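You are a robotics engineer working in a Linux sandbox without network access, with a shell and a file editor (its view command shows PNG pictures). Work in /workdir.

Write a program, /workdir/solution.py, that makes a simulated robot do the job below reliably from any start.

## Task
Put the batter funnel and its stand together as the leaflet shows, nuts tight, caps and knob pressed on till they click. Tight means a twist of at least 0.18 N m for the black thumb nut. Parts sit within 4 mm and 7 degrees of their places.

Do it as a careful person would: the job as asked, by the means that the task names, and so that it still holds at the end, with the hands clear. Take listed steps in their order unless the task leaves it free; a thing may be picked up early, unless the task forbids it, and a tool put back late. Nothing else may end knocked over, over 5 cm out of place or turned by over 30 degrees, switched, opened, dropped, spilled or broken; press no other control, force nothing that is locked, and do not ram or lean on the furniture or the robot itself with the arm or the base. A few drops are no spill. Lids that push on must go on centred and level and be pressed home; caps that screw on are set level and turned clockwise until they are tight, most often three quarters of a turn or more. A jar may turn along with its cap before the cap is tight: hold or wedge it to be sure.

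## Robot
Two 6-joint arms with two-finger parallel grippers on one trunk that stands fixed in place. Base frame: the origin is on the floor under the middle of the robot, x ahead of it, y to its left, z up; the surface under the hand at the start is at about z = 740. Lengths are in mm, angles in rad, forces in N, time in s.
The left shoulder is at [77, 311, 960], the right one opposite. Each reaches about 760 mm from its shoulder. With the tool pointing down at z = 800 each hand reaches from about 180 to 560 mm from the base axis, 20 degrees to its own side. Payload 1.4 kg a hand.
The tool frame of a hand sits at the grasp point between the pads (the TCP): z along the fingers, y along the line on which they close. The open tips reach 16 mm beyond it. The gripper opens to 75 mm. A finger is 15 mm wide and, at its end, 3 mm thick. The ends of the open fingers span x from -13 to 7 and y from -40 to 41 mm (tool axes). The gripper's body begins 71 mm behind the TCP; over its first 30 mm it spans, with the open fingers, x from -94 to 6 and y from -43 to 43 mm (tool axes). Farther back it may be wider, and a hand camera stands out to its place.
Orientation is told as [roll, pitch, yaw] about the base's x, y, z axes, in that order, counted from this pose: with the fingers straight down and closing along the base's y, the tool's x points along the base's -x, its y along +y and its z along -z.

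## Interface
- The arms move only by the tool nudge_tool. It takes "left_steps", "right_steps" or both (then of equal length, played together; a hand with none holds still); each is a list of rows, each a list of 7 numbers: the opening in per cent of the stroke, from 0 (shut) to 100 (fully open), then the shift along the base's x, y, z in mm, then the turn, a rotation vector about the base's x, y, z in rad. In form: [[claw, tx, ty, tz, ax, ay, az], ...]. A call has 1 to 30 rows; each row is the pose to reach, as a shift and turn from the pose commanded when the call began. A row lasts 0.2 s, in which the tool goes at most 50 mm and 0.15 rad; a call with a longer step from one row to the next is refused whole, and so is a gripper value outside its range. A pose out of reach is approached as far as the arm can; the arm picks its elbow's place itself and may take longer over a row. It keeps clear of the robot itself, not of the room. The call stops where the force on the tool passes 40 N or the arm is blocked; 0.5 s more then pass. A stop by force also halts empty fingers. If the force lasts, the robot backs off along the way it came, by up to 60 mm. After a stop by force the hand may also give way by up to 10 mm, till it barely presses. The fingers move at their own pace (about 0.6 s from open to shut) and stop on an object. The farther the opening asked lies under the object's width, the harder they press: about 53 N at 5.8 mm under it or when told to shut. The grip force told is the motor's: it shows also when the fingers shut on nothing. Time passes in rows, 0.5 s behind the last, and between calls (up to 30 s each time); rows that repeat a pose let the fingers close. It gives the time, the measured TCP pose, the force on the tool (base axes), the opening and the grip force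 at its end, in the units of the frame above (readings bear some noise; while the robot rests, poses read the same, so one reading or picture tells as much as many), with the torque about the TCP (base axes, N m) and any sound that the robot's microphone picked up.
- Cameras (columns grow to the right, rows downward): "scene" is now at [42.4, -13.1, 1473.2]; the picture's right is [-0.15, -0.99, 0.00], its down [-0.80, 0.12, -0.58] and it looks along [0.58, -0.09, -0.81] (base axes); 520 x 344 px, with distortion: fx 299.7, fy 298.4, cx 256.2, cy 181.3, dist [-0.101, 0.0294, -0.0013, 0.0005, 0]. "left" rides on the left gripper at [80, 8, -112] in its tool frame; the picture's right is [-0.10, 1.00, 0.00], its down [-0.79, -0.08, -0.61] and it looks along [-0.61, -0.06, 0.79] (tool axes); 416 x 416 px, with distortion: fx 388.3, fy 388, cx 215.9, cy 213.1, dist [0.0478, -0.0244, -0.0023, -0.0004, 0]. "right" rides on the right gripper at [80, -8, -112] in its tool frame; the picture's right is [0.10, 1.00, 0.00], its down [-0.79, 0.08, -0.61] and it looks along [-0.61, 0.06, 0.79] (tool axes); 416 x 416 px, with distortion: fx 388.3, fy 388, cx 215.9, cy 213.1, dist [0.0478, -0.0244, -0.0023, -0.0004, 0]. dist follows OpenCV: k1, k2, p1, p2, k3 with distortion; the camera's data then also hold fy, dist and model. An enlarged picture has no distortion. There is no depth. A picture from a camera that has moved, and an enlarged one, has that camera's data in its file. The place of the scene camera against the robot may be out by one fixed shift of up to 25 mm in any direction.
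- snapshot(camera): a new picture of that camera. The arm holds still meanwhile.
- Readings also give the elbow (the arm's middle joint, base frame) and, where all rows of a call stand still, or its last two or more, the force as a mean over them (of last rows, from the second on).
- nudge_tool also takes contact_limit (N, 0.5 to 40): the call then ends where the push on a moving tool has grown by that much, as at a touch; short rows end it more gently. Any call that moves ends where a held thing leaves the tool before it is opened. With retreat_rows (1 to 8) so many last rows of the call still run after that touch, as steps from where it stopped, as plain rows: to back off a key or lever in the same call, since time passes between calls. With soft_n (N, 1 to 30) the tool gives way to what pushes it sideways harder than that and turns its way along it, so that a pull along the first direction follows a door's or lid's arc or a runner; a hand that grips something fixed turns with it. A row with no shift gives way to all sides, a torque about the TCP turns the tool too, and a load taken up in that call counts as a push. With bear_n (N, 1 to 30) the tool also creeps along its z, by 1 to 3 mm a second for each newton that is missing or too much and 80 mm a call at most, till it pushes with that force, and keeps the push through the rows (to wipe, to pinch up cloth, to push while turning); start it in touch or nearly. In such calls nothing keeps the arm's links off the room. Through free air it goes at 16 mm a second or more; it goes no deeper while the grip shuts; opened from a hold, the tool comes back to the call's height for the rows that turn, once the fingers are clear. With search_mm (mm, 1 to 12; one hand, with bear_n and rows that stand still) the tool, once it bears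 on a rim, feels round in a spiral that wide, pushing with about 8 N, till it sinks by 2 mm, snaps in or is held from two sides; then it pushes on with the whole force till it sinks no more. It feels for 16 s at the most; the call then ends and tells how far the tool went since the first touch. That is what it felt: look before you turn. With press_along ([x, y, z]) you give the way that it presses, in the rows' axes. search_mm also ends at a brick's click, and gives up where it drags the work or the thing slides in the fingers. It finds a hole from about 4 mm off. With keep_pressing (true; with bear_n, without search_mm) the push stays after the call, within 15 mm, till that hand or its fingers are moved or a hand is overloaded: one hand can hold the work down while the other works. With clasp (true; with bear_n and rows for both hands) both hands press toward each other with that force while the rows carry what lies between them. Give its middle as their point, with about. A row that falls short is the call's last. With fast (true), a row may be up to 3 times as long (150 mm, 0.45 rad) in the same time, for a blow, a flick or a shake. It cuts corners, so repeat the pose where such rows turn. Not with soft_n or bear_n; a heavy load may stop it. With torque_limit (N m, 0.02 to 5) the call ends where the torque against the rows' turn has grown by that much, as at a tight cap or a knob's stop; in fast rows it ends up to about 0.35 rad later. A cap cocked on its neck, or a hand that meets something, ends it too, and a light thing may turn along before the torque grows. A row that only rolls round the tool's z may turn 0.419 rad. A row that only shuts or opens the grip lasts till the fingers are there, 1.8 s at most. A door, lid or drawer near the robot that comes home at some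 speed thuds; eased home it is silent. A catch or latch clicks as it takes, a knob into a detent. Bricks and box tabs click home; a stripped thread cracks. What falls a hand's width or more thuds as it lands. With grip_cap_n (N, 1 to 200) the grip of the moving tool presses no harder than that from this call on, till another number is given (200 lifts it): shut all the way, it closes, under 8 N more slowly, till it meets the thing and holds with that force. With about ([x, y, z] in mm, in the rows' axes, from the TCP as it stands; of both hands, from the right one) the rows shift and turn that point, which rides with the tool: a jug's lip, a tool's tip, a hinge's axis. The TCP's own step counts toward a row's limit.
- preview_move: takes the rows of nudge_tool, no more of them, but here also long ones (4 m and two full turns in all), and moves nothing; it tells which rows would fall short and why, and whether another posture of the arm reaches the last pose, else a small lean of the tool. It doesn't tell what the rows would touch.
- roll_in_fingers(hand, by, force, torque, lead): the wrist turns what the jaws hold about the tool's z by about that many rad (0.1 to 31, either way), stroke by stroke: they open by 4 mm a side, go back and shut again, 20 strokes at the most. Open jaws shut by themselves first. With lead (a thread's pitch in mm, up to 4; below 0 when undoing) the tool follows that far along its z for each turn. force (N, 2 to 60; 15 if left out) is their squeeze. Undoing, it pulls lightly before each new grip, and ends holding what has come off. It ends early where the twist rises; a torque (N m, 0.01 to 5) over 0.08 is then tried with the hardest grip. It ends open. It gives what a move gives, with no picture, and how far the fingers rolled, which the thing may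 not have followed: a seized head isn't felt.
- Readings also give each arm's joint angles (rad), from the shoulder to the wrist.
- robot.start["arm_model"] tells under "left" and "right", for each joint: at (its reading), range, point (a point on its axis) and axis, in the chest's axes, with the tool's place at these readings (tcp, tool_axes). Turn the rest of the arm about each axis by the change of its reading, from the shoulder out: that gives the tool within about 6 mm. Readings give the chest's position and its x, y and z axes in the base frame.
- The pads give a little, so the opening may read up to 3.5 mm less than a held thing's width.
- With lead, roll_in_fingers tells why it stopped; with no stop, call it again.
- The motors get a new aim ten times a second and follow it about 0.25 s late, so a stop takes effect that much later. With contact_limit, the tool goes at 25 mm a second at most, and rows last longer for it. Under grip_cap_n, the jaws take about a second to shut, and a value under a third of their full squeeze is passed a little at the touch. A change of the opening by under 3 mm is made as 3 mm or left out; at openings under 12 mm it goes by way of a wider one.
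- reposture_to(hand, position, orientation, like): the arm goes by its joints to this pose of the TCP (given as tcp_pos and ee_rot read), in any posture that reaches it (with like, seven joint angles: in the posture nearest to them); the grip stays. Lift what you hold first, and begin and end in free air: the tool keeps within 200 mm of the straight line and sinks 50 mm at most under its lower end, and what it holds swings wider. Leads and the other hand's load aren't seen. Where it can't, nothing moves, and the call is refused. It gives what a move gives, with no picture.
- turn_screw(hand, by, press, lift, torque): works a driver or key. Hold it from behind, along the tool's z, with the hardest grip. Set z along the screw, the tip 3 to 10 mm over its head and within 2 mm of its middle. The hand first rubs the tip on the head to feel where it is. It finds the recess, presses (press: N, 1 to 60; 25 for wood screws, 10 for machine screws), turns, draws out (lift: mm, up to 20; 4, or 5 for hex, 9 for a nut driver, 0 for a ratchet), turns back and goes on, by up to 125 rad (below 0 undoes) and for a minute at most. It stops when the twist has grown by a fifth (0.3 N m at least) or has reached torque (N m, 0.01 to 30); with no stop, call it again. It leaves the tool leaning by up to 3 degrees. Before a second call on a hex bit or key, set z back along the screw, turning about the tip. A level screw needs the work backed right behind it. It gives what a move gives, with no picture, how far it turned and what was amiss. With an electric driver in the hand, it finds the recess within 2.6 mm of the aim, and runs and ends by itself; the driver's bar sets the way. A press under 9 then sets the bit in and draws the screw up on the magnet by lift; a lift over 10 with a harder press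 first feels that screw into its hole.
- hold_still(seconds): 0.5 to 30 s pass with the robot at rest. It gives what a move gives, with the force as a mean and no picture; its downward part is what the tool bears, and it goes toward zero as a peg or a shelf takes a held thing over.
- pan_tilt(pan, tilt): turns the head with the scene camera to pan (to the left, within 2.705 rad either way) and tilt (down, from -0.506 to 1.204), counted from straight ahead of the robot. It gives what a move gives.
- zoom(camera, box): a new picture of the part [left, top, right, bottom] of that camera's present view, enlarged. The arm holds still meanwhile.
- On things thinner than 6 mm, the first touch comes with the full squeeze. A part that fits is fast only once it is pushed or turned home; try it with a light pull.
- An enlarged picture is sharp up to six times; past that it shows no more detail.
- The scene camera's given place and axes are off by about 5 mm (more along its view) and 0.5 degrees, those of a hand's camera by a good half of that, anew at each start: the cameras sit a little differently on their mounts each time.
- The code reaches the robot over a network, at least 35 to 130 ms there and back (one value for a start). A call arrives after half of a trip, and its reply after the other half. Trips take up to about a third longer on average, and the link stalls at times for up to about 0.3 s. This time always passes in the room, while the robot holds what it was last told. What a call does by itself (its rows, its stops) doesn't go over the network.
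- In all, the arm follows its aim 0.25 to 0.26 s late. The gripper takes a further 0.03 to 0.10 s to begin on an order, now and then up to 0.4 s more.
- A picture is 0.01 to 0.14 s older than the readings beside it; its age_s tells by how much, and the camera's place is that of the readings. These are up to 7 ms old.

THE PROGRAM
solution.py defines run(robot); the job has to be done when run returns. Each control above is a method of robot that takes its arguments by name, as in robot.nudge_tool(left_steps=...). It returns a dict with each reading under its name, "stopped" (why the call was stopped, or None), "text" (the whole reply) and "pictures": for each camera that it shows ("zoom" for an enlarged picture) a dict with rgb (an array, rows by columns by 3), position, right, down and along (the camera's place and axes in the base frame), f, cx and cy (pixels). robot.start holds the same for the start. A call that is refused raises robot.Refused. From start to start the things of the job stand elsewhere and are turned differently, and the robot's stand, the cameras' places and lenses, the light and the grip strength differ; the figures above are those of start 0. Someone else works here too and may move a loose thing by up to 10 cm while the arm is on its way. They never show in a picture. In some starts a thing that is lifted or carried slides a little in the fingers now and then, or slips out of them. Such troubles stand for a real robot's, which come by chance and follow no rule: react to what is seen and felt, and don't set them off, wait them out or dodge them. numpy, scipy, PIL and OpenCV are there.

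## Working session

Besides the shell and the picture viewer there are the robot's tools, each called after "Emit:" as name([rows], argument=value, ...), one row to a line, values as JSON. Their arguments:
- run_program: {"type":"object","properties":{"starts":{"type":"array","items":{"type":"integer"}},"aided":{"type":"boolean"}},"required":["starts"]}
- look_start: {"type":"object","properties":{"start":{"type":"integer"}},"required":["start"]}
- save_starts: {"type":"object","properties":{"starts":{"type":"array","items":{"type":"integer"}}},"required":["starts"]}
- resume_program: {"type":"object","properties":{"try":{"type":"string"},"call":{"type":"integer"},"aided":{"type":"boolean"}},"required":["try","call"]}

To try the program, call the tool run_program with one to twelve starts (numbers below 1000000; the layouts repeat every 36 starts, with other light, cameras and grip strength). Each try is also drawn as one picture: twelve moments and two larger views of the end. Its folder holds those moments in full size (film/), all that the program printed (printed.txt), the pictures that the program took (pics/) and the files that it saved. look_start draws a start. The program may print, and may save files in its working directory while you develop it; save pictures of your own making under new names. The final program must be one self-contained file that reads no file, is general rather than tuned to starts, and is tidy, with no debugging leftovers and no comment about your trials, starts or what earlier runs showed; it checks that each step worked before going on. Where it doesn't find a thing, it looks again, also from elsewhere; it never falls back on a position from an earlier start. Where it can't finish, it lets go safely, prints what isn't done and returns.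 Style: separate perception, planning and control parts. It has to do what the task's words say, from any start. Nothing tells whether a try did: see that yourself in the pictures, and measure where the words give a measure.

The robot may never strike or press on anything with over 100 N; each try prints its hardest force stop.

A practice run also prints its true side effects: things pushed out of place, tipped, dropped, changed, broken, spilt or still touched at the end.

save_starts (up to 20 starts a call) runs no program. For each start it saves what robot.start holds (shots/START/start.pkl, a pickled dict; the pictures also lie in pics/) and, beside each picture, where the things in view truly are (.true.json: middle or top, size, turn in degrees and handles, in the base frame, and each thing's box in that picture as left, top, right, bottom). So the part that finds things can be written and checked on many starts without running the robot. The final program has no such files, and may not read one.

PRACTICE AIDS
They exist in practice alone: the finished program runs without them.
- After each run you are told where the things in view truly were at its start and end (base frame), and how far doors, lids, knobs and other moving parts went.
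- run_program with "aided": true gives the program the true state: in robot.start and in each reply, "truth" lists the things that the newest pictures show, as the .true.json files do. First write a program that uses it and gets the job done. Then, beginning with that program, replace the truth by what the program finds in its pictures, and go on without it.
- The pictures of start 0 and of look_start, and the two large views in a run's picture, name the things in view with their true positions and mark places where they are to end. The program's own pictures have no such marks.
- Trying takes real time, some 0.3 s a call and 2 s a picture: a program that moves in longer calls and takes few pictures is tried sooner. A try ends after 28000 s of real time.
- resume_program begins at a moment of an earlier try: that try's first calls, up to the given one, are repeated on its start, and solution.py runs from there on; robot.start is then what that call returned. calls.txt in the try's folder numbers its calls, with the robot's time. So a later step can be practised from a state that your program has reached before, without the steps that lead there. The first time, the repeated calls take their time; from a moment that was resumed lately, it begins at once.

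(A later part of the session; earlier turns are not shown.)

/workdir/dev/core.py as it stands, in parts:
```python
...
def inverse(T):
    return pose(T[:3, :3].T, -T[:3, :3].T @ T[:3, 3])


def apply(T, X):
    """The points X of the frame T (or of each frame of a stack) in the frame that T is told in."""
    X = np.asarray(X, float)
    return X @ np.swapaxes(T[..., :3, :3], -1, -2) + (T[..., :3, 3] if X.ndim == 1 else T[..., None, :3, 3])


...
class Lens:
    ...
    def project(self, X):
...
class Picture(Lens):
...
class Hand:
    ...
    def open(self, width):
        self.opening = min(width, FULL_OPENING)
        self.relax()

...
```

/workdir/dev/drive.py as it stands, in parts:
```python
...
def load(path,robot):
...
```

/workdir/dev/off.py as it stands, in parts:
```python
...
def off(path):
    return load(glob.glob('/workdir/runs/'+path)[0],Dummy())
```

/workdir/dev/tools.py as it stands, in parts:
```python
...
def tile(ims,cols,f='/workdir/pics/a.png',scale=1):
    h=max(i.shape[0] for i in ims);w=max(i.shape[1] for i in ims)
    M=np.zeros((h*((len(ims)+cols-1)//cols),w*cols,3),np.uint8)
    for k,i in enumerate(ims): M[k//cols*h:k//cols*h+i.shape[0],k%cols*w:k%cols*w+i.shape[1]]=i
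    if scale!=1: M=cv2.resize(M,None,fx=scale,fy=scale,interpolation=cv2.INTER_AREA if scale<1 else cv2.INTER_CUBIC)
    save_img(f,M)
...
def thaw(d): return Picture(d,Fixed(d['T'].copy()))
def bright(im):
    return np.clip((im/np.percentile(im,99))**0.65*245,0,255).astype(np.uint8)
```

```bash
cd /workdir && sed -n 1,290p src/j_job.py
```

```text
# ======================================================================================
# Control: getting the bearings and finding the parts
# ======================================================================================

PARKED = {"left": np.array([0.75, 0.0, 1.62, 1.23, 0, 0]), "right": np.array([-0.75, 0.0, 1.62, 1.23, 0, 0])}


class Scout:
    """Moves the arms about by free ways, and takes the cameras to where there is something to learn."""

    def __init__(self, robot):
        self.rig = Rig(robot)
        self.scene = Scene(self.rig)

    def room(self, hand, wider=0.0, others_way=()):
        """What the hand has to keep clear of, the other arm among it, now and at the poses of its way."""
        other = self.rig.other(hand)
        q = np.array([other.tool.q, *(other.tool.joints_for(T) for T in others_way)])
        centres, radii = arm_balls(other.tool, q[joint_room(q) > -0.5], other.balls())
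        return Room(hand.tool, hand.balls() + [0, 0, 0, wider], [*self.scene.obstacles(), self.scene.clutter()],
                    (np.vstack(centres), np.tile(radii, len(centres))))

    def try_to_go(self, hand, q, wider=0.0):
        corners = self.room(hand, wider).route(q)
        if corners is not None:
            hand.travel_through(corners)
        return corners is not None

    def park(self, *hands):
        for hand in (*hands, *hands):
            if np.abs(hand.tool.q - PARKED[hand.side]).max() > 0.1:
                self.try_to_go(hand, PARKED[hand.side])

    def go(self, hand, q, then=(), wider=0.0):
        """Take a free way to these joint angles; the other arm makes room for them and for the poses that follow."""
        if not joint_room(q) > 0:
            raise Trouble(f"the {hand.side} arm doesn't reach there")
        room, ahead = self.room(hand, wider), np.nan_to_num([q, *(hand.tool.joints_for(T) for T in then)])
        if gaps_between(*arm_balls(hand.tool, ahead, room.balls), *room.other).min() < 35 or not self.try_to_go(hand, q, wider):
            self.park(self.rig.other(hand))
            if not self.try_to_go(hand, q, wider):
                raise Trouble(f"the {hand.side} arm has no free way")

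    def prepare(self):
        """Find the board, the parts and the errors of cameras and arms."""
        rig, scene = self.rig, self.scene
        for hand in rig.hands:
            tips = Body(rig.belief, OPEN_FINGERTIPS, np.eye(4), FIXED, hand.tool)
            hand.travel_through([PARKED[hand.side]])
            scene.look(hand, [tips]).accept(0.35)
        if not any(self.find_plate(pan, tilt) for pan, tilt in ((0.0, 1.1), (0.2, 1.0), (-0.2, 1.0), (0.0, 1.2))):
            raise Trouble("the board with the foot plate isn't in sight")
        scene.survey()
        for hand in rig.hands:
            self.calibrate(hand)
        self.explore(KINDS.values())

    def find_plate(self, pan, tilt):
        rig, scene = self.rig, self.scene
        board = find_board(rig.turn_head(pan, tilt))
        if board is None:
            return False
        rig.base.reset(inverse(board), spread([15, 15, 3], [0.002, 0.002, 0.03]))
        return all(scene.look(rig, [scene.plate, scene.board], points).accept()
                   for points in (None, apply(scene.plate.T, PLATE.corners)))

    def calibrate(self, hand):
        """Learn the arm's errors from views of the plate in varied postures."""
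        tools, q = camera_poses(hand.tool, hand.camera.value, self.scene.plate.T[:3, 3], (300, 380, 460), (-0.2, 0.2, 0.6))
        self.park(self.rig.other(hand))
        q = q[(self.room(hand, 25).gaps(q) > 20) & (np.abs(q[:, 5]) < 1.6) & (tools[:, 2, 3] > 880)]
        seen = []
        for _ in range(9):
            if len(q) and len(seen) < 5:
                goal = q[cdist(q, seen).min(1).argmax() if seen else np.abs(q[:, 4:]).sum(1).argmin()]
                if self.try_to_go(hand, goal, 25.0 if len(seen) < 2 else 5.0) and self.scene.look(hand, [self.scene.plate]).accept(0.5):
                    seen.append(goal)
                q = q[np.abs(q - goal).max(1) > 0.2]
        if len(seen) < 3:
            raise Trouble(f"the {hand.side} camera doesn't find the plate")

    def peer(self, focus):
        """Bring a hand's camera to where it sees the floor round a point. Returns that hand, or None."""
        views = [(worth, hand, q) for hand in self.rig.hands
                 for worth, q in steep_views(hand, self.room(hand), focus, self.scene.obstacles())]
        for _, hand, q in sorted(views, key=lambda view: -view[0])[:3]:
            self.park(self.rig.other(hand))
            hand.opening = FULL_OPENING
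            if self.try_to_go(hand, q):
                return hand
        return None

    def explore(self, kinds):
        """While parts of these kinds are missing, look for them with the hands' cameras."""
        scene = self.scene
        hints = [spot for _, kind, spot in sorted(scene.hints, key=lambda hint: -hint[0]) if kind in kinds and scene.missing(kind)]
        sweep = [np.array([x, y, BOARD_Z]) for x in (-190, 190, 0) for y in (-90, 90, 270, 450, -270, -450)]
        seen = []
        for focus in hints[:3] + sweep:
            if any(map(scene.missing, kinds)) and all(np.linalg.norm(focus - other) > 50 for other in seen):
                seen.append(focus)
                hand = self.peer(focus)
                if hand is not None:
                    scene.scan(hand, [zoom_box(hand.view(), focus, 120)])

    def find(self, kind):
        """The loose parts of a kind. The large parts have to be known too, as they stand in the way."""
        scene = self.scene
        scene.recheck([part for part in scene.known() if part.state == "loose" and (part.kind is kind or part.kind.large)])
        wanted = [k for k in KINDS.values() if k.large or k is kind]
        if any(map(scene.missing, wanted)):
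            self.park(*self.rig.hands)
            scene.survey()
            self.explore([k for k in wanted if k.large or not scene.loose(k)])
        if not scene.loose(kind):
            raise Trouble("it is nowhere to be seen")
        return scene.loose(kind)


# ======================================================================================
# Control: taking parts up and setting them down
# ======================================================================================


class Porter(Scout):
    """Takes parts up, if need be by way of stopovers on the board, till a hand holds them as their place needs."""

    def reach(self, hand, part, grips, T, lift=30.0, extra=0.0, caution=1.0):
        return Reach(hand.tool, part.kind, grips, T, lift, self.scene.floors, self.scene.obstacles(part), extra, caution)

    def ways(self, parts, place, grips, with_stopovers):
        """For each part: the cost of the best way to the place, its first move and whether that move ends there."""
        awkward = np.where((grips.pitch > -0.4) & (grips.pitch < 1.7), 1.5 * np.abs(grips.pitch - place.pitch), np.inf)

        def stop(part, T, leeway=0.0, **options):
            return Stop([self.reach(hand, part, grips, T, **options) for hand in self.rig.hands], T, leeway)

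        goal = stop(parts[0], self.scene.target(place), lift=place.clear, extra=awkward)
        stopovers = [stop(parts[0], *rest) for rest in resting_places(self.scene, parts[0])] if with_stopovers else []
        for part in parts:
            cost, hand, tool, first = cheapest_way(stop(part, part.T, extra=2.0 * part.failed_grips(grips)), stopovers, goal, grips.row)
            if hand is not None:
                yield cost, part, self.rig.hands[hand], tool, None if first is goal else first

    def plan(self, parts, place):
        """The part to take, the hand and the tool's pose for it, and the stopover if it can't go straight home."""
        for with_stopovers, spare in itertools.product((False, True), SPARE_OPENINGS):
            grips = grips_for(parts[0].kind, spare)
            for cost, part, hand, tool, stopover in sorted(self.ways(parts, place, grips, with_stopovers), key=lambda way: way[0]):
                trace('plan', part.kind.name, hand.side, cost, np.degrees(np.arccos(-tool[2, 2])).round(), spare, stopover is None)  #DEV
                hand.span = grips.opening
                return part, hand, tool, stopover
        raise Trouble("no hand can bring it to its place")

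    def fetch(self, place):
        """Get a part for this place into a hand. Returns that hand."""
        for _ in range(8):
            part, hand, tool, stopover = self.plan(self.find(KINDS[place.kind]), place)
            if self.pick(hand, part, tool):
                if stopover is None:
                    return hand
                self.set_down(hand, [(stopover.T, stopover.leeway)])
        raise Trouble("it can't be taken as its place needs")

    def pick(self, hand, part, tool):
        """Look at the part from close by and take it. Returns False if it lies otherwise than was planned for."""
        kind, planned, grip = part.kind, part.T, inverse(part.T) @ tool
        hand.opening = hand.span
        self.go(hand, hand.tool.joints_for(way_out(tool)[-1]), [tool])
        if not self.scene.inspect(hand, part):
            raise Trouble("it isn't where it was seen")
        T = kind.aligned(part.T, planned)
        check = self.reach(hand, part, grips_like(grip, hand.span), T, caution=0.3).is_free(0, 0)
        if not check or angle_between(T[:3, 2], planned[:3, 2]) > 0.25 or np.linalg.norm((T @ grip - tool)[:3, 3]) > 15:
            return False
        hand.slide(way_out(T @ grip)[3:0:-1])
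        hand.steer(way_out(T @ grip)[1], PAD, 25, 1.2)
        if not self.scene.look(hand, [part], part.corners, 8, part.play([4, 4, 0.5], 0.02)).accept(0.3):
            self.back_off(hand)
            raise Trouble("it has gone from between the fingers")
        tool = kind.aligned(part.T, T) @ grip
        hand.steer(moved(tool, 10 * EZ), PAD, 25, 1.2)
        hand.slide([moved(tool, 2 * EZ)], 5, free=False)
        hand.steer(tool, PAD, 25, 1.0, 2)
        hand.shut(kind.squeeze)
        trace('grip', hand.width, self.rig.reply[hand.side + '_gripper_force'])  #DEV
        hand.load, part.state = part, "held"
        part.hand_over(hand.tool, part.play(1.0, 0.03, about=apply(inverse(part.T) @ tool, PAD)))
        part.value = moved(part.value, -apply(inverse(hand.T) @ tool, PAD)[1] * EY)
        if not hand.grips(kind.width):
            part.tried.append(grip)
            self.let_go(hand)
            raise Trouble("the fingers missed it")
        hand.slide([moved(hand.T, 32 * EZ)])
        self.check_load(hand)
        return True

    def check_load(self, hand, slack=1.0):
        """Measure how the held part sits in the fingers; it may have slid or turned between the pads."""
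        part = hand.load
        part.loosen(part.slip(hand, slack))
        if hand.grips(part.kind.width):
            return self.scene.look(hand, [part], part.corners, 12, part.slip(hand, 4.0)).accept(0.4)
        raise Trouble("it has slipped out of the fingers")

    def set_down(self, hand, rests):
        """Put the held part down in the handiest of these rests, given as (pose, leeway)."""
        part = hand.load
        reaches = [self.reach(hand, part, grips_like(inverse(part.value), hand.span, leeway), T, caution=0.3) for T, leeway in rests]
        for reach in sorted(reaches, key=lambda reach: reach.least.min()):
            tool = reach.best()
            if tool is not None:
                self.go(hand, hand.tool.joints_for(moved(tool, 28 * EZ)), [tool])
                self.check_load(hand)
                self.lower_to_floor(hand, tool)
                self.let_go(hand)
                rest = part.kind.aligned(reach.part_pose, part.T)
                part.lay(part.kind.centred(rest[:3, :3], apply(reach.part_pose, part.shape.middle)), (3, 3, 1), 0.05)
                return
        raise Trouble("there is no room to set it down")

    def lower_to_floor(self, hand, tool):
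        skin = apply(tool @ hand.load.value, hand.load.shape.skin)
        tool = moved(tool, (self.scene.floor_at(skin) - skin[:, 2]).max() * EZ)
        hand.slide([moved(tool, 7 * EZ)])
        hand.steer(moved(tool, 4 * EZ), PAD, 25, 1.2, 3)
        hand.slide([moved(tool, -1.5 * EZ)], 2.5, free=False)

    def let_go(self, hand, leave=True):
        part = hand.load
        hand.relax()
        part.hand_over(None, FIXED)
        hand.load, part.state = None, "loose"
        hand.open(hand.span + max(hand.width - part.kind.width, 0))
        if leave:
            self.back_off(hand)

    def back_off(self, hand):
        hand.slide([T for T in way_out(hand.T)[2:] if joint_room(hand.tool.joints_for(T)) > 0])


# ======================================================================================
# Control: fitting the parts
# ======================================================================================

ASIDE = ((0, 0), (0, 0), (1.2, 0), (-0.6, 1), (-0.6, -1), (0, 0), (-1.8, 0), (0.9, 1.6), (0.9, -1.6))


class Fitter(Porter):
    """Brings a held part to its place, and presses or screws it home."""

    def watch(self, hand, part, place, way):
        """The cameras that are to watch: the hand's own, and the other hand's from the side or else the head's."""
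        helper = self.rig.other(hand)
        helper.opening = FULL_OPENING
        room, bodies = self.room(helper, others_way=way), [part, self.scene.fitted[place.carrier]]
        for q in side_views(helper, room, hand.camera.T[:3, 3], apply(part.T, place.tip) - 6 * EZ, bodies, self.scene.blockers())[:3]:
            if self.try_to_go(helper, q):
                return [hand, helper]
        self.park(helper)
        return [hand, self.rig]

    def sight(self, eyes, part, place, jolt=None):
        """Measure the part against what it is to meet. Returns whether it was seen."""
        scene, seen = self.scene, False
        mates = [scene.fitted[name] for name in (place.carrier, *place.guides)]
        for eye in eyes:
            points, margin = part.corners, 14
            if place.lever < 50:
                mouth = apply(scene.target(place), place.tip) + (place.entry - 12) * EZ
                points, margin = [part.T[:3, 3], part.T[:3, 3] + min(part.shape.high[2], 60) * EZ, mouth], part.shape.high[0] + 14
            fit = scene.look(eye, [part, *mates], points, margin, jolt)
            seen |= (fit.score_of(part) > 0.4 or len(fit.hits.get(part, ())) < 12) and fit.accept(0.4) and fit.score_of(part) > 0.4
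        return seen

    def sight_load(self, hand, eyes, place, slack):
        part = hand.load
        if not hand.grips(part.kind.width):
            raise Trouble("it has slipped out of the fingers")
        part.loosen(part.slip(hand, slack))
        hand.tool.forget(0.8, 1.5)
        self.scene.sway(place, slack)
        return self.sight(eyes, part, place, part.slip(hand, 4.0))

    def bring(self, hand, place):
        """Hold the part over its place and measure it there. Returns the cameras that watch it."""
        part, scene = hand.load, self.scene
        if np.linalg.norm(scene.error(part, place)[:2]) < 12 and scene.error(part, place)[2] < place.clear:
            hand.slide([moved(hand.T, (place.clear - scene.error(part, place)[2]) * EZ)])
        grips = grips_like(inverse(part.value), hand.span)
```

```bash
cd /workdir && sed -n 291,540p src/j_job.py
```

```text
        tool = self.reach(hand, part, grips, scene.target(place), place.clear, caution=0.3).best()
        if tool is None:
            raise Trouble("this grip doesn't reach its place")
        self.go(hand, hand.tool.joints_for(moved(tool, place.clear * EZ)), [tool])
        if part.T[2, 2] < 0:
            part.reset(part.T @ part.kind.symmetries[-1], FIXED, hand.tool)
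        eyes = self.watch(hand, part, place, way_out(tool)[::2])
        if not self.sight_load(hand, eyes, place, 1.0):
            raise Trouble("it can't be made out in the fingers")
        return eyes

    def over(self, part, place, height, aside=(0, 0)):
        """The tool's pose that has the held part this high over its place."""
        return moved(self.scene.target(place, part), [*aside, height]) @ inverse(part.value)

    def insert(self, hand, place, eyes):
        """Lower the held part until it is engaged and goes no further."""
        part, depth = hand.load, min(place.entry - place.stop, 6.0)
        for aside in ASIDE:
            hand.slide([self.over(part, place, place.entry + 8)], free=False)
            hand.steer(self.over(part, place, place.entry + 6), apply(part.value, place.tip), place.lever, 1.2, 3)
            self.sight_load(hand, eyes, place, 0.3)
            hand.steer(self.over(part, place, place.entry + 2.5, aside), apply(part.value, place.tip), place.lever, 0.6)
            hand.slide([self.over(part, place, place.entry - depth - 2, aside)], 2.5, free=False)
            trace('entered', self.scene.error(part, place))  #DEV
            if self.scene.error(part, place)[2] < place.entry - depth / 2:
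                for push in (2, 5, 8):
                    hand.slide([self.over(part, place, place.stop - push)], 6, free=False)
                    self.sight_load(hand, eyes, place, 0.4)
                    trace('down', self.scene.error(part, place), self.rig.reply[hand.side + '_wrist_force'])  #DEV
                    if self.rig.clicked or self.scene.error(part, place)[2] < place.stop + 2:
                        return
        hand.slide([self.over(part, place, place.clear)], free=False)
        raise Trouble("it doesn't go in")

    def pressing_pose(self, part):
        """The hand, its pose and its point for pressing with shut fingertips on a part's top."""
        top, options = apply(part.T, part.shape.high * EZ), []
        heading, pitch = (a.ravel() for a in np.meshgrid(np.arange(18) * np.pi / 9, np.arange(0.1, 1.1, 0.1)))
        R, tip = tool_axes(heading, pitch), np.array([FINGER_BACK - 1, 0, 16])
        tools = pose(R, top - R @ tip)
        for hand in self.rig.hands:
            q = hand.tool.rough_joints_for(way_out(tools)[[0, -1]])
            room = Room(hand.tool, hand_balls(0), self.scene.obstacles(part))
            options += [(strain(q[:, k], 0.1).mean() + 160 * np.abs(hand.give_for(EZ, tip, q[0, k])).max(), hand, tools[k])
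                        for k in np.flatnonzero(joint_room(q).min(0) > 0.1) if room.gaps(q[:, k]).min() > 5]
        if not options:
            raise Trouble("no hand has room to press on it")
        return *min(options, key=lambda option: option[0])[1:], tip

    def click(self, place):
        """If the part hasn't clicked yet, press on its top with shut fingertips, a little against its lean."""
        if self.rig.clicked:
            return
        part = self.scene.fitted[place.name]
        hand, tool, tip = self.pressing_pose(part)
        hand.opening = 30.0
        self.go(hand, hand.tool.joints_for(way_out(tool)[-1]), [tool])
        eyes = self.watch(hand, part, place, [tool])
        for force, rocking in ((28, 0), (33, 3), (36, 5)):
            self.verify(eyes, part, place, place.stop, 0.35)
            top = apply(part.T, part.shape.high * EZ) - 20 * part.T[:3, 2] * [1, 1, 0]
            hand.shut(50)
            if hand.land(moved(tool, top - apply(tool, tip)), tip):
                hand.press(force, tip, rocking)
                trace('press', force, self.rig.clicked, self.rig.reply[hand.side + '_wrist_force'])  #DEV
            hand.slide([moved(hand.T, 8 * EZ)])
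            hand.opening = 30.0
            self.back_off(hand)
            if self.rig.clicked:
                return
        raise Trouble("it doesn't click")

    def turning_arc(self, part, place):
        """The hand that can turn a nut farthest in one stroke, and the tool's poses in it, told from the nut's place."""
        grips, home = turning_grips(part.kind), pose(p=self.scene.target(place)[:3, 3])
        reaches = [(hand, self.reach(hand, part, grips, home, 10.0)) for hand in self.rig.hands]
        options = [(hand, reach.arc(grip), pitch) for hand, reach in reaches for grip, pitch in enumerate(grips.pitch)]
        hand, arc, _ = max(options, key=lambda option: len(option[1]) - abs(option[2] - 0.7))
        if len(arc) < 4:
            raise Trouble("no hand has room to turn it")
        trace('arc', hand.side, len(arc), _)  #DEV
        hand.opening = hand.span = grips.opening
        return hand, inverse(home) @ arc

    def stroke(self, hand, arc, firmly):
        """Grip the nut and turn it along the arc. Returns whether it resisted."""
        hand.steer(arc[0], PAD, 25, 1.2, 3, heights=0.7)
        hand.shut(50 if firmly else 18)
        if not hand.grips(25):
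            raise Trouble("the fingers missed it")
        before, count = hand.torque[2], 10 if firmly else 2
        path = [hand.tool.joints_for(moved(between(a, b, k / count), -1 * EZ))
                for a, b in zip(arc, arc[1:]) for k in range(1, count + 1)]
        stopped = hand.follow(path, False, expected="torque", torque_limit=0.38 if firmly else 0.12)
        resisted = stopped or hand.torque[2] - before > 0.26
        trace('stroke', firmly, len(arc), resisted, hand.torque[2] - before, hand.width, self.rig.reply[hand.side + '_wrist_force'])  #DEV
        hand.open(hand.span)
        return resisted

    def screw(self, place):
        """Turn a nut that sits on its stud, stroke by stroke, till it has twice withstood a firm twist."""
        part, scene = self.scene.fitted[place.name], self.scene
        hand, arc = self.turning_arc(part, place)

        def round_nut():
            return moved(arc, [*part.middle[:2], scene.target(place)[2, 3]])

        self.park(self.rig.other(hand))
        self.go(hand, hand.tool.joints_for(way_out(round_nut()[0])[2]), round_nut())
        resisted, tight = False, 0
        for count in range(60):
            firmly = resisted or count > 30 and count % 3 == 0
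            first, steps = ((len(arc) - 4) // 2, 4) if firmly else (0, len(arc))
            here = (arc[:, :3, :3] * hand.T[:3, :3]).sum((1, 2)).argmax()
            hand.slide(round_nut()[np.linspace(here, first, abs(here - first) + 1, dtype=int)], 30)
            scene.sway(place, 0.5)
            part.loosen(part.play([0.2, 0.2, 0.5], 0.003))
            self.sight([hand], part, place)
            resisted = self.stroke(hand, round_nut()[first:first + steps], firmly)
            tight = tight + 1 if resisted and firmly else 0
            part.value = moved(part.value, -np.clip(scene.error(part, place)[2], 0, steps / 24) * EZ)
            trace('nut', count, self.scene.error(part, place))  #DEV
            if tight == 2:
                self.back_off(hand)
                return self.verify([hand, self.rig], part, place, -1.5)
        raise Trouble("it doesn't get tight")

    def verify(self, eyes, part, place, height, lean=0.15):
        """Check that a part that has been let go sits at its place, at most so high."""
        part.loosen(part.play(1.0, 0.02, about=place.tip))
        self.scene.sway(place, 0.5)
        if not self.sight(eyes, part, place, part.play(5.0, 0.15)):
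            raise Trouble("it isn't seen at its place")
        error = self.scene.error(part, place)
        trace('verify', place.name, error)  #DEV
        if np.hypot(*error[:2]) > 3.5 + 8 * error[3] or error[2] > height + 3 or error[3] > lean:
            raise Trouble("it doesn't sit right")
        return error[2]

    def seat(self, place):
        """Bring a part to its place and let it go there. One that has clicked on is never lifted again."""
        hand = next((hand for hand in self.rig.hands if hand.load), None)
        if hand is None:
            hand, self.rig.clicked = self.fetch(place), False
        part, eyes = hand.load, []
        if not self.rig.clicked:
            eyes = self.bring(hand, place)
            self.insert(hand, place, eyes)
        for force in (17, 26, 32):
            if place.finish == "click" and not self.rig.clicked:
                hand.press(force, apply(part.value, part.shape.middle))
                trace('press', force, self.rig.clicked, self.rig.reply[hand.side + '_wrist_force'])  #DEV
        self.let_go(hand)
        part.hand_over(self.scene.fitted[place.carrier], FIXED)
        if not self.rig.clicked:
            self.verify(eyes, part, place, place.stop)
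        self.scene.install(part, place)


# ======================================================================================
# The job
# ======================================================================================


ATTEMPTS = 8


class Job(Fitter):
    def __init__(self, robot):
        super().__init__(robot)
        self.done = []

    def recover(self, keep_load):
        """After a trouble: find out what the hands still hold, and get them clear."""
        for hand in self.rig.hands:
            hand.relax()
            if hand.load is not None and not hand.grips(hand.load.kind.width):
                part = hand.load
                self.let_go(hand)
                part.state = "missing"
            elif hand.load is not None and not keep_load:
                self.set_down(hand, resting_places(self.scene, hand.load))

    def persist(self, step, place):
        """Try a step till it works."""
        for attempt in range(ATTEMPTS):
            try:
                if attempt:
                    self.recover(keep_load=attempt % 2 == 1 or self.rig.clicked)
                return step(place)
            except Trouble as trouble:
                print(f"{place.name}: {trouble}")
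                trace('TROUBLE', place.name, trouble)  #DEV
        raise Trouble(f"the {place.name} can't be fitted")

    def complete(self, place):
        self.rig.clicked = False
        for step in {"rest": [self.seat], "click": [self.seat, self.click], "screw": [self.seat, self.screw]}[place.finish]:
            self.persist(step, place)
        self.done.append(place)

    def mend(self):
        """Put back the caps or the knob that were heard to pop off: those that are gone first, then the highest."""
        scene, heights = self.scene, {}
        self.park(*self.rig.hands)
        for place in [place for place in self.done if place.finish == "click"]:
            part = scene.fitted[place.name]
            try:
                eyes = self.watch(self.rig.hands[place.at[1] < 0], part, place, [])
                heights[place] = self.verify([eyes[1]], part, place, place.stop + 2, 0.35)
            except Trouble:
                heights[place] = np.inf
        for place in sorted(heights, key=heights.get, reverse=True):
            if self.rig.popped and heights[place] == np.inf:
                scene.fitted.pop(place.name).state = "missing"
                self.done.remove(place)
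                self.complete(place)
            elif self.rig.popped:
                self.rig.clicked = False
                with suppress(Trouble):
                    self.click(place)
        if self.rig.popped:
            raise Trouble("a cap has popped off and doesn't click on again")

    def finish(self):
        """Let go safely of what is still held, and take the hands away."""
        for hand in self.rig.hands:
            with suppress(Trouble):
                self.recover(keep_load=False)
            with suppress(Trouble):
                self.park(hand)


def run(robot):
    job = Job(robot)
    try:
        job.prepare()
        for place in PLACES:
            job.complete(place)
            if job.rig.popped:
                job.mend()
    except Trouble as trouble:
        print(f"Stopped: {trouble}. Not done: " + ", ".join(p.name for p in PLACES if p not in job.done))
    else:
        print("The funnel and its stand are put together.")
    job.finish()
```

```bash
cd /workdir && cat src/i_control.py src/g_scene.py
```

```text
# ======================================================================================
# Control: the robot, its hands and cameras
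# ======================================================================================

ARM_FOOT = {"left": np.array([60.0, 300.0, 0.0]), "right": np.array([60.0, -300.0, 0.0])}
JOINT_FRICTION = np.array([5.0, 16.0, 10.0, 8.5, 6.0, 7.5]) / 1000
JOINT_STIFFNESS = np.array([80.0, 80.0, 80.0, 10.0, 10.0, 10.0])


class Trouble(Exception):
    """A move or a step went otherwise than planned."""


def camera_pose(data):
    U, _, V = np.linalg.svd(np.array([data["right"], data["down"], data["along"]]).T)
    return pose(U @ V, data["position"])


def eased(length, top=46.0):
    """The shares of a way that rows reach which start and end slowly."""
    for count in itertools.count(1):
        k = np.arange(count)
        steps = np.minimum(np.minimum(14 + 16 * k, 7 + 13 * k[::-1]), top)
        if steps.sum() >= length:
            return np.cumsum(steps) / steps.sum()


class Hand:
    """One arm with its gripper and camera. Its moves are told as true poses of the tool in the world.

    The joints are springs with friction: each one trails its aim by its friction, on the side it came from.
    The span is the opening with which the fingers take their present load and let it go.
    """

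    def __init__(self, rig, side):
        self.rig, self.side = rig, side
        self.foot = ARM_FOOT[side] + rig.reply["chest position"]
        self.tool = ArmErrors(rig.belief, rig.base, self.foot, self.joints_read())
        self.lens = rig.reply["pictures"][side]
        self.cast = colour_cast(self.lens["rgb"])
        self.mounts = [inverse(self.pose_read()) @ camera_pose(self.lens)]
        self.camera = Frame(rig.belief, self.mounts[0], spread(3.0, 0.005), self.tool)
        self.aim = self.tool.q
        self.friction = JOINT_FRICTION
        self.opening = self.span = FULL_OPENING
        self.load = None
        self.limbs = [Solid(shape) for shape in LIMBS]

    def pose_read(self):
        reply = self.rig.reply
        return pose(Rotation.from_euler("xyz", reply[self.side + "_ee_rot"]).as_matrix() @ FINGERS_DOWN,
                    reply[self.side + "_tcp_pos"])

    def joints_read(self):
        return solve_joints(moved(self.pose_read(), -self.foot), clip=True)

    @property
    def T(self):
        return self.tool.T

    @property
    def width(self):
        return self.rig.reply[self.side + "_grip_width"]

    @property
    def shape(self):
        return hand_shape(round(self.width))

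    @property
    def torque(self):
        return self.rig.reply[self.side + "_ft_torque"]

    def grips(self, width):
        """Whether the fingers have stopped on something about this wide."""
        return max(width - 5, 1.2) < self.width < width + 5

    def solids(self):
        """The hand and the arm's links as they hide things from the cameras."""
        joints = self.tool.rough_chain(self.tool.q)[1][1:5]
        for limb, start, end in zip(self.limbs, joints, joints[1:]):
            limb.at = pose(swing(EZ, end - start), start)
        return [self, *self.limbs]

    def balls(self):
        """Balls that cover the hand and what it holds."""
        balls = hand_balls(round(self.width))
        if self.load is None:
            return balls
        skin = apply(self.load.value, self.load.shape.skin[::len(self.load.shape.skin) // 180 + 1])
        return np.vstack([balls, np.c_[skin, np.ones(len(skin))]])

    def view(self):
        return Lens(self.lens, self.camera)

    def picture(self, box=None):
        data = self.rig.photograph(self.side, box)
        seen = camera_pose(data)
        if len(self.mounts) < 12:
            self.mounts.append(inverse(self.pose_read()) @ seen)
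        mount = pose(Rotation.from_matrix([m[:3, :3] for m in self.mounts]).mean().as_matrix(),
                     np.mean(self.mounts, 0)[:3, 3])
        self.tool.read(solve_joints(moved(seen @ inverse(mount), -self.foot), clip=True))
        return Picture(data, self.camera)

    def play(self, aims, expected=None, **options):
        """Send the motors through these aims, a row for each, or more where they lie far apart.

        Returns whether they were stopped for the expected reason; any other stop is a trouble.
        """
        rows, last = [], self.aim
        for q in aims:
            if not joint_room(q) > -0.03:
                raise Trouble("a pose is out of reach")
            rows += list(np.linspace(last, q, int(travel(last, q) / 48) + 2)[1:])
            last = q
        for first in range(0, len(rows), 30):
            start, batch = chain(self.aim)[0], np.array(rows[first:first + 30])
            steps = [[self.opening / FULL_OPENING * 100, *(T[:3, 3] - start[:3, 3]),
                      *rotvec(T[:3, :3] @ start[:3, :3].T)] for T in chain(batch)[0]]
            reply = self.rig.call("nudge_tool", **{self.side + "_steps": np.array(steps).tolist()}, **options)
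            self.aim = self.tool.q if reply["stopped"] else batch[-1]
            if reply["stopped"] and expected and expected in reply["stopped"]:
                return True
            if reply["stopped"]:
                raise Trouble(reply["stopped"])
        return False

    def follow(self, path, free=True, **options):
        """Go through these motor angles, leading each joint by its friction. Free moves tell what the lead is."""
        q0, lead = self.tool.q, self.aim - self.tool.q
        aims, way, last, turned_at = [], np.zeros(6), q0, q0
        for q in path:
            going = np.abs(q - last) > 0.0008
            turned_at = np.where(going & (np.sign(q - last) != way), last, turned_at)
            way, last = np.where(going, np.sign(q - last), way), np.where(going, q, last)
            aims.append(np.clip(q + np.where(way != 0, way * self.friction, lead), JOINT_LOW - 0.02, JOINT_HIGH + 0.02))
        stopped = self.play(aims, **options)
        trace('follow', self.side, free, q0, lead, way, path[-1], self.aim, self.tool.q, len(path))  #DEV
        if free:
            q = self.tool.q
            turned_back = (way * lead < -0.8 * self.friction) & (np.abs(q - q0).max() < 0.15)
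            self.friction = np.clip(self.friction - 0.15 * turned_back * way * (q - path[-1]),
                                    0.4 * JOINT_FRICTION, 2 * JOINT_FRICTION)
            self.aim = q + np.where(way * (q - turned_at) > 0.003, way * self.friction,
                                    np.clip(self.aim - q, -self.friction, self.friction))
        return stopped

    def travel_through(self, corners):
        path, last = [], self.tool.q
        for q in corners:
            path += list(last + eased(travel(last, q))[:, None] * (q - last))
            last = q
        self.follow(path)

    def slide(self, poses, step=14.0, free=True):
        """Go in straight lines through these poses."""
        path, last = [], self.T
        for T in poses:
            length = max(np.linalg.norm(T[:3, 3] - last[:3, 3]), 200 * np.linalg.norm(rotvec(T[:3, :3] @ last[:3, :3].T)))
            path += [self.tool.joints_for(between(last, T, share))
                     for share in np.linspace(0, 1, int(length / step) + 2)[1:]]
            last = T
        self.follow(path, free)

    def offset(self, goal, point):
        """The shift of a point of the tool and the tool's turn that lead to the goal."""
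        return np.r_[apply(goal, point) - apply(self.T, point), rotvec(goal[:3, :3] @ self.T[:3, :3].T)]

    def nudge(self, goal, point, weights, free=True):
        """One small step toward the goal, made by those joints that will carry it out most surely."""
        q, lead = self.tool.q, self.aim - self.tool.q
        root = np.kron(np.eye(2), self.tool.root()[:3, :3])
        J, wanted = weights[:, None] * (root @ jacobian(q, point)), weights * self.offset(goal, point)
        best = (np.inf, None)
        for used in itertools.product((0, 1), repeat=6):
            step = np.linalg.solve((J * used).T @ (J * used) + 25 * np.eye(6), (J * used).T @ wanted)
            doubt = (0.0007 + 0.13 * np.abs(np.sign(step) * self.friction - lead)) * used
            cost = ((J @ step - wanted) ** 2).sum() + ((J * doubt) ** 2).sum()
            if cost < best[0]:
                best = (cost, step)
        self.follow([q + best[1]], free)

    def steer(self, goal, point, lever, tolerance, tries=5, heights=0.4):
        """Bring a point of the tool to where the goal has it.

        A turn counts as a shift at the lever's length, and heights count less than other shifts.
        """
        weights = np.array([1, 1, heights, lever, lever, lever])
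        for _ in range(tries):
            if np.linalg.norm(weights * self.offset(goal, point)) < tolerance:
                break
            self.nudge(goal, point, weights)
        trace('steer', self.side, self.offset(goal, point) * [1, 1, 1, 1e3, 1e3, 1e3], _)  #DEV

    def land(self, goal, point):
        """Bring a point of the tool down to the face that lies where the goal has it. Returns whether it met that spot."""
        for _ in range(3):
            self.slide([moved(goal, 7 * EZ)])
            self.steer(moved(goal, 2.5 * EZ), point, 10, 1.0, heights=0.7)
            self.steer(goal, point, 10, 0.7, heights=0.7)
            miss = self.offset(goal, point)
            trace('land', miss, _)  #DEV
            if np.hypot(*miss[:2]) < 1.2 and miss[2] > -1.3:
                return True
        return False

    def give_for(self, force, point, q):
        """How far the aims must lie beyond the joint angles q for a point of the tool to press with a force (N)."""
        return jacobian(q, point)[:3].T @ (force @ self.tool.root()[:3, :3] / 1000) / JOINT_STIFFNESS

    def press(self, force, point, rocking=0.0):
        """Press down with a point of the tool, rising to a force and easing off again. The arm may count as blocked."""
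        q, asides = self.tool.q, np.repeat([EX, EY, -EX, -EY], 2, 0) * rocking if rocking else []
        forces = [-force / 2 * EZ, *[-force * EZ] * 5, *(aside - force * EZ for aside in asides), 0 * EZ]
        self.play([np.clip(q + self.give_for(F, point, q), JOINT_LOW, JOINT_HIGH) for F in forces], expected="blocked")

    def relax(self):
        self.play([self.tool.q])

    def open(self, width):
        self.opening = min(width, FULL_OPENING)
        self.relax()

    def shut(self, squeeze):
        self.opening = 0.0
        self.play([self.aim], grip_cap_n=squeeze if squeeze < 50 else 200)


class Rig:
    """The robot: its latest readings, the belief about it, its head and hands.

    It listens for parts that click on, and counts those that have popped off again.
    """

    def __init__(self, robot):
        self.robot, self.reply = robot, robot.start
        self.belief = Belief()
        self.base = Frame(self.belief, np.eye(4), np.zeros((6, 6)))
        self.head = Frame(self.belief, np.eye(4), np.zeros((6, 6)), self.base)
        self.lens = robot.start["pictures"]["scene"]
        self.cast = colour_cast(self.lens["rgb"])
        self.clicked, self.popped = False, 0
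        self.hands = [Hand(self, side) for side in ARM_FOOT]

    def other(self, hand):
        return self.hands[hand is self.hands[0]]

    def arms(self):
        return [solid for hand in self.hands for solid in hand.solids()]

    def ask(self, name, **arguments):
        try:
            reply = getattr(self.robot, name)(**arguments)
        except self.robot.Refused as refusal:
            raise Trouble(f"the robot refused: {refusal}") from refusal
        heard = " ".join(line for line in reply["text"].splitlines() if line.startswith("heard"))
        clicks = heard.count("snap") + heard.count("click")
        self.clicked |= clicks > 0
        self.popped = max(self.popped + heard.count("pop") - clicks, 0)
        return reply

    def call(self, name, **arguments):
        self.reply = self.ask(name, **arguments)
        for hand in self.hands:
            hand.tool.read(hand.joints_read())
        return self.reply

    def photograph(self, camera, box=None):
        if box is None:
            return self.ask("snapshot", camera=camera)["pictures"][camera]
        return self.ask("zoom", camera=camera, box=[int(v) for v in box])["pictures"]["zoom"]

    def turn_head(self, pan, tilt):
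        self.call("pan_tilt", pan=float(pan), tilt=float(tilt))
        data = self.photograph("scene")
        self.head.reset(self.base.T @ camera_pose(data), spread(14.0, 0.01), self.base)
        return Picture(data, self.head)

    def view(self):
        return Lens(self.lens, self.head)

    def picture(self, box=None):
        return Picture(self.photograph("scene", box), self.head)
# ======================================================================================
# Perception: the board and the parts on it
# ======================================================================================


def zoom_box(view, points, margin, least=70):
    """The part of a camera's view, of the view's own proportions, that shows these points with a margin (mm)."""
    points = np.atleast_2d(points)
    u = view.project(points)
    span = np.ptp(u, axis=0) + 2 * margin * view.scale_at(points.mean(0))
    size = view.size * np.clip((span / view.size).max(), least / view.size[0], 1)
    corner = np.clip((u.min(0) + u.max(0) - size) / 2, 0, view.size - size)
    return None if size[0] > 0.85 * view.size[0] else np.r_[corner, corner + size]


class Part(Body):
    """One part of the job: missing, loose, held or fitted."""

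    def __init__(self, belief, kind):
        super().__init__(belief, kind.shape, np.eye(4), FIXED)
        self.kind, self.state, self.tried = kind, "missing", []

    @property
    def middle(self):
        return apply(self.T, self.shape.middle)

    @property
    def corners(self):
        return apply(self.T, self.shape.corners)

    def play(self, shift, turn, axes=np.eye(3), about=None):
        """The covariance of shifts and turns along these world axes, about a point of the part (else its middle)."""
        A = adjoint(pose(self.T[:3, :3].T @ axes, self.shape.middle if about is None else about))
        if self.kind.turns == 0:
            A[5] = 0
        return A @ spread(shift, turn) @ A.T

    def slip(self, hand, slack):
        """The covariance of a slide and a turn between a hand's pads."""
        return slack ** 2 * self.play([1.5, 0.3, 1.5], [0.012, 0.05, 0.012], hand.T[:3, :3], apply(inverse(self.value), PAD))

    def failed_grips(self, grips):
        """For each grip, how many like it have missed this part."""
        return sum(np.abs(grips.T - T).max((1, 2)) < 0.3 for T in self.tried)

    def lay(self, T, shift, turn):
        """Believe that the part lies loose about here. On its side it may have rolled."""
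        self.reset(T, FIXED)
        self.loosen(self.play(shift, turn) + self.play(0.0, [0, 0, 0.3 * np.hypot(*T[:2, 2])], T[:3, :3]))
        self.state = "loose"


class Scene:
    """Everything on the table, as far as it is known."""

    def __init__(self, rig):
        belief = rig.belief
        self.rig = rig
        self.plate = Body(belief, PLATE, pose(p=PLATE_Z * EZ), FIXED)
        self.board = Body(belief, BOARD, np.eye(4), spread([1.0, 1.0, 0.5], [0.0005, 0.0005, 0.002]))
        self.holders = Body(belief, HOLDERS, np.eye(4), spread([0.7, 0.7, 0.2], 0.0005), self.board)
        self.table, self.platform = Solid(TABLE), Solid(PLATFORM, rig.base)
        self.floors = [self.board, self.table, self.platform]
        self.furniture = [self.holders, Solid(LEAFLET), Solid(TOWEL)]
        self.parts = [Part(belief, KINDS[place.kind]) for place in PLACES]
        self.fitted = {"plate": self.plate}
        self.hints, self.refuted = [], []

    def known(self, but=None):
        return [p for p in self.parts if p.state != "missing" and p is not but]

    def loose(self, kind):
        return [p for p in self.parts if p.state == "loose" and p.kind is kind]

    def obstacles(self, but=None):
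        return [*self.floors, self.plate, *self.furniture, *(p for p in self.known(but) if p.state != "held")]

    def blockers(self):
        return [self.board, self.plate, self.holders, self.platform, *self.known(), *self.rig.arms()]

    def coverings(self):
        return [self.platform, Solid(SOCKETS_AND_PEGS, self.plate), *self.furniture, *self.known(), *self.rig.arms()]

    def clutter(self):
        """The layer over the table in which unknown things may lie."""
        return Solid(TALL_CLUTTER if any(p.kind.large and p.state == "missing" for p in self.parts) else LOW_CLUTTER)

    def target(self, place, part=None):
        """The pose of a place; with a part, the one of its kind that lies nearest to the part's pose."""
        carrier = self.fitted[place.carrier].T
        T = pose((carrier if KINDS[place.kind].turns else self.plate.T)[:3, :3], apply(carrier, place.at))
        if place.guides == LEGS:
            off = np.array([apply(inverse(T) @ self.fitted[name].T, 150 * EZ)[:2] for name in LEGS]) - SOCKETS
            turn = np.mean([x * dy - y * dx for (x, y), (dx, dy) in zip(SOCKETS, off - off.mean(0))]) / 76 ** 2
            T = T @ pose(turning(EZ, turn), [*off.mean(0), 0])
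        return T if part is None else part.kind.aligned(T, part.T)

    def error(self, part, place):
        """How far the part's tip is from its place along x, y and z, and by what angle the part is turned from it."""
        T = self.target(place, part)
        return np.r_[apply(part.T, place.tip) - apply(T, place.tip), np.linalg.norm(rotvec(part.T[:3, :3] @ T[:3, :3].T))]

    def install(self, part, place):
        if self.rig.clicked:
            part.reset(self.target(place, part), spread(0.5, 0.01), self.fitted[place.carrier])
        part.state, self.fitted[place.name] = "fitted", part

    def sway(self, place, amount):
        """Allow for the play of the fitted parts that a place depends on."""
        for other in PLACES:
            if other.name in (place.carrier, *place.guides) or other.name == "carrier ring" and other.name in self.fitted:
                part = self.fitted[other.name]
                part.loosen(amount ** 2 * part.play(*other.sway, about=other.tip))
        self.plate.loosen(amount ** 2 * spread([0.3, 0.3, 0], [0, 0, 0.002]))

    def floor_at(self, X):
        """The height of the plate, board or table under these points."""
        local = apply(inverse(self.plate.T), X)[..., :2]
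        on_plate = ((local > PLATE.low[:2]) & (local < PLATE.high[:2])).all(-1)
        on_board = (np.abs(np.asarray(X)[..., :2]) < BOARD_HALF).all(-1)
        return np.where(on_plate, PLATE_Z, np.where(on_board, BOARD_Z, TABLE_Z))

    def has_room(self, part, T):
        """Whether a part in this pose would stay out of the board, the plate and the other parts."""
        skin = apply(T, part.shape.skin)
        near = [p for p in self.known(part) if np.linalg.norm(p.middle - skin.mean(0)) < (p.kind.size + part.kind.size) * 0.7]
        sunk = self.floor_at(skin + 2 * np.sign(skin)) - skin[:, 2] > 3
        return sunk.mean() < 0.06 and all((p.shape.distance(apply(inverse(p.T), skin)) < 0.5).mean() < 0.2 for p in near)

    def look(self, eye, bodies, points=None, margin=15.0, jolt=None):
        """Take a picture with a hand's camera or the head's, enlarged round the points, and fit the bodies to it.

        If the first body fits badly, it may have had a jolt: a twist with this covariance.
        """
        picture = eye.picture(None if points is None else zoom_box(eye.view(), points, margin))
        fit, belief = match(picture, bodies, self.blockers()), self.rig.belief
        if jolt is not None and fit.score_of(bodies[0]) < 0.7:
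            before = belief.P.copy()
            bodies[0].loosen(jolt)
            wider = match(picture, bodies, self.blockers())
            if wider.score_of(bodies[0]) > max(fit.score_of(bodies[0]) + 0.1, 0.45):
                trace('jolt', fit.score_of(bodies[0]), wider.score_of(bodies[0]))  #DEV
                fit = wider
            else:
                belief.P = before
        trace('look', picture, bodies, self.blockers(), fit)  #DEV
        return fit

    def examine(self, eye, parts, point, reach, guesses=()):
        """The best guess, from an enlarged picture, of how one of these missing parts lies near a point."""
        radius = 0.6 * max(part.kind.size for part in parts) + reach + 4
        picture = eye.picture(zoom_box(eye.view(), point, radius))
        canvas = Canvas(self, picture, eye.cast, parts[0].kind, point, radius)
        rated = [search.rate(guess, canvas) for search in [Search(self, eye, picture, part) for part in parts]
                 for guess in [*guesses, *(search.guesses(point, reach) if reach else [])]]
        trace('identify', picture, rated, canvas)  #DEV
        return max(rated, key=lambda guess: guess.merit, default=Guess(pose(p=point), 0, 0))

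    def inspect(self, eye, part):
        """Find out from close by how a loose part lies. Returns whether it is there at all."""
        kind, point = part.kind, part.middle
        believed = Guess(part.T, (3, 3, 2.5), (0.03, 0.03, 0.05) if kind.large else (0.06, 0.06, 0.1), 1.04)
        part.state = "missing"
        if not self.examine(eye, [part], point, 0 if kind.large else 13, [believed]).adopt() and not kind.large:
            self.refuted.append((kind, point))
        return part.state == "loose"

    def in_holder(self, eye, part):
        """Look for a missing part in its holders."""
        for home in part.kind.homes:
            poses = [pose(R, apply(self.holders.T, home)) for R in part.kind.orientations(0, 0.4)[:8]]
            guesses = [Guess(T, (1.5, 1.5, 0.8), (0.02, 0.02, 0.15)) for T in poses if self.has_room(part, T)]
            if guesses and part.state == "missing":
                self.examine(eye, [part], apply(poses[0], part.shape.middle), 0, guesses).adopt()

    def missing(self, kind):
        return next((p for p in self.parts if p.kind is kind and p.state == "missing"), None)

    def rivals(self, kind):
        """One missing part of this kind, and of each other kind that could be taken for it."""
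        kinds = [k for k in KINDS.values() if k.colour == kind.colour and 0.7 < k.size / kind.size < 1.4]
        return list(filter(None, map(self.missing, [kind] if kind.large else kinds)))

    def try_spots(self, eye, kind, spots):
        """Examine the likeliest of these weighted spots for missing parts of a kind, and take the best guesses."""
        tried, guesses = [], []
        for _, spot in sorted(spots, key=lambda pair: -pair[0]):
            wanted = sum(p.kind is kind and p.state == "missing" for p in self.parts)
            enough = sum(g.sure and g.search.kind is kind for g in guesses) >= wanted and len(tried) > wanted
            if not enough and len(tried) < (4 if kind.large else 12) and all(
                    np.linalg.norm(spot - other) > min(kind.size / 2, 40) for other in tried):
                tried.append(spot)
                guesses.append(self.examine(eye, self.rivals(kind), spot, 14 if kind.colour == "steel" else 0.3 * kind.size + 3))
        for guess, spot in sorted(zip(guesses, tried), key=lambda pair: -pair[0].merit):
            refuted = eye is self.rig and any(k is kind and np.linalg.norm(spot - at) < 20 for k, at in self.refuted)
            if refuted or not guess.adopt():
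                self.hints.append((guess.merit, kind, spot))

    def scan(self, eye, boxes):
        """Look for the missing parts, the most striking first, in these parts of a camera's view."""
        pictures = [eye.picture(box) for box in boxes]
        for kind in sorted(KINDS.values(), key=lambda kind: (not kind.large, COLOURS.index(kind.colour), -kind.size)):
            for rest in kind.rests if kind.colour == "steel" else [None]:
                if self.missing(kind):
                    searches = [Search(self, eye, picture, self.missing(kind)) for picture in pictures]
                    self.try_spots(eye, kind, sum((s.outlines(rest) if rest else s.patches() for s in searches), []))

    def recheck(self, parts):
        """With the head's camera, check that the plate and these loose parts lie where they did."""
        self.look(self.rig, [self.plate, self.board], apply(self.plate.T, PLATE.corners), 40, spread([25, 25, 0], [0, 0, 0.1])).accept()
        for part in parts:
            part.hand_over(None, part.play([1.0, 1.0, 0.2], [0.004, 0.004, 0.02]))
            fit = self.look(self.rig, [part], part.corners)
            if fit.length > 1.5 * part.kind.size and not fit.accept(0.4):
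                part.state = "missing"

    def survey(self):
        """With the head's camera, check the loose parts and look for the missing ones."""
        rig, view = self.rig, self.rig.view()
        self.hints = []
        self.recheck([p for p in self.parts if p.state == "loose"])
        for part in self.parts:
            if part.state == "missing":
                self.in_holder(rig, part)
        middles = [(x, y, BOARD_Z) for x in (-125, 30, 185) for y in np.linspace(-470, 470, 5)]
        if any(part.state == "missing" for part in self.parts):
            self.scan(rig, [zoom_box(view, middle, 100) for middle in middles])
```

```bash
cd /workdir && cat dev/tools.py dev/off.py && cat lg.sh && nproc && free -m
```

```text
from core import *
import pickle, time, os
np.set_printoptions(precision=1,suppress=True,linewidth=200)
def overlay(pic,bodies,others=(),scale=1,px=5):
    im=cv2.resize(np.ascontiguousarray(pic.rgb),None,fx=scale,fy=scale,interpolation=cv2.INTER_CUBIC)
    for b in bodies:
        E=visible_edges(pic,b,list(bodies)+list(others),px/scale)
        for (x,y),f in zip((pic.project(apply(b.T,E[:,:3]))+.5)*scale-.5,E[:,9]):
            cv2.circle(im,(int(x*16),int(y*16)),11,(0,255,0) if f else (0,200,255),-1,cv2.LINE_AA,4)
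    return im
def save_img(f,im): cv2.imwrite(f,np.ascontiguousarray(im[:,:,::-1]))
def tile(ims,cols,f='/workdir/pics/a.png',scale=1):
    h=max(i.shape[0] for i in ims);w=max(i.shape[1] for i in ims)
    M=np.zeros((h*((len(ims)+cols-1)//cols),w*cols,3),np.uint8)
    for k,i in enumerate(ims): M[k//cols*h:k//cols*h+i.shape[0],k%cols*w:k%cols*w+i.shape[1]]=i
    if scale!=1: M=cv2.resize(M,None,fx=scale,fy=scale,interpolation=cv2.INTER_AREA if scale<1 else cv2.INTER_CUBIC)
    save_img(f,M)
class Fixed:
    def __init__(s,T,shape=None): s.T=T; s.shape=shape
def freeze(pic):
    return dict(rgb=pic.rgb,f=pic.f[0],fy=pic.f[1],cx=pic.centre[0],cy=pic.centre[1],dist=pic.dist,T=pic.camera.T)
def thaw(d): return Picture(d,Fixed(d['T'].copy()))
def bright(im):
    return np.clip((im/np.percentile(im,99))**0.65*245,0,255).astype(np.uint8)
from drive import *
import drive as D
class Dummy:
    Refused=Exception
def off(path):
    return load(glob.glob('/workdir/runs/'+path)[0],Dummy())
#!/bin/bash
# lg.sh [pattern] [from]: newest run's log, compact
d=$(ls -d /workdir/runs/${1:-*} | tail -1); echo $d; tail -n +${2:-1} $d/log.txt | grep -v "^  File\|^    " | cut -c1-${3:-170}
2
               total        used        free      shared  buff/cache   available
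Mem:            3984         311        3691          13         211        3673
Swap:              0           0           0
```

```bash
cd /workdir/dev && cat > t25.py <<'E'
from off import *
job=off('026_start11/ck/0679_10.pkl'); B=job.rig.base.T; ims=[]
def lines(pic,B):
    im=np.ascontiguousarray(bright(pic.rgb)); im=cv2.resize(im,None,fx=1.2,fy=1.2)
    for (x,z),c in (((160,857),(0,255,0)),((150,857),(255,0,0)),((160,893),(0,128,255))):
        X=apply(B,np.array([(x,y,z) for y in np.arange(-420,421,10.)]))
        loc=apply(inverse(pic.T),X); X=X[(loc[:,2]>30)&(np.abs(loc[:,:2]).max(1)<loc[:,2]*1.0)]
        if len(X):
            for u in pic.project(X)*1.2: cv2.circle(im,(int(u[0]),int(u[1])),1,c,-1)
    return im
for k in (311,337):
    d,gs,_=pickle.load(open(f'/workdir/runs/026_start11/looks/{k:03d}.pkl','rb')); pic=thaw(d)
    ims.append(lines(pic,B))
d=pickle.load(open('/workdir/runs/020_start15/mosaic.pkl','rb'))[2]
j=off('020_start15/ck/*_survey.pkl'); pic=Picture(d,j.rig.head); ims.append(lines(pic,j.rig.base.T))
print(apply(inverse(j.rig.base.T),pic.T[:3,3]))
tile(ims,3,scale=.9)
E
python3 t25.py; ls ../runs/020_start15 ../runs/021_start15 ../runs/021_start15/film
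```

```text
[  32.9   13.8 1445.9]
../runs/020_start15:
calls.txt
ck
film
film.png
log.txt
looks
mosaic.pkl
pics
printed.txt
solution.py

../runs/021_start15:
calls.txt
ck
film
film.png
log.txt
looks
pics
printed.txt
solution.py

../runs/021_start15/film:
00_0s.png
01_7s.png
02_20s.png
03_31s.png
04_43s.png
05_57s.png
06_63s.png
07_77s.png
08_93s.png
09_106s.png
10_117s.png
11_127s.png
```

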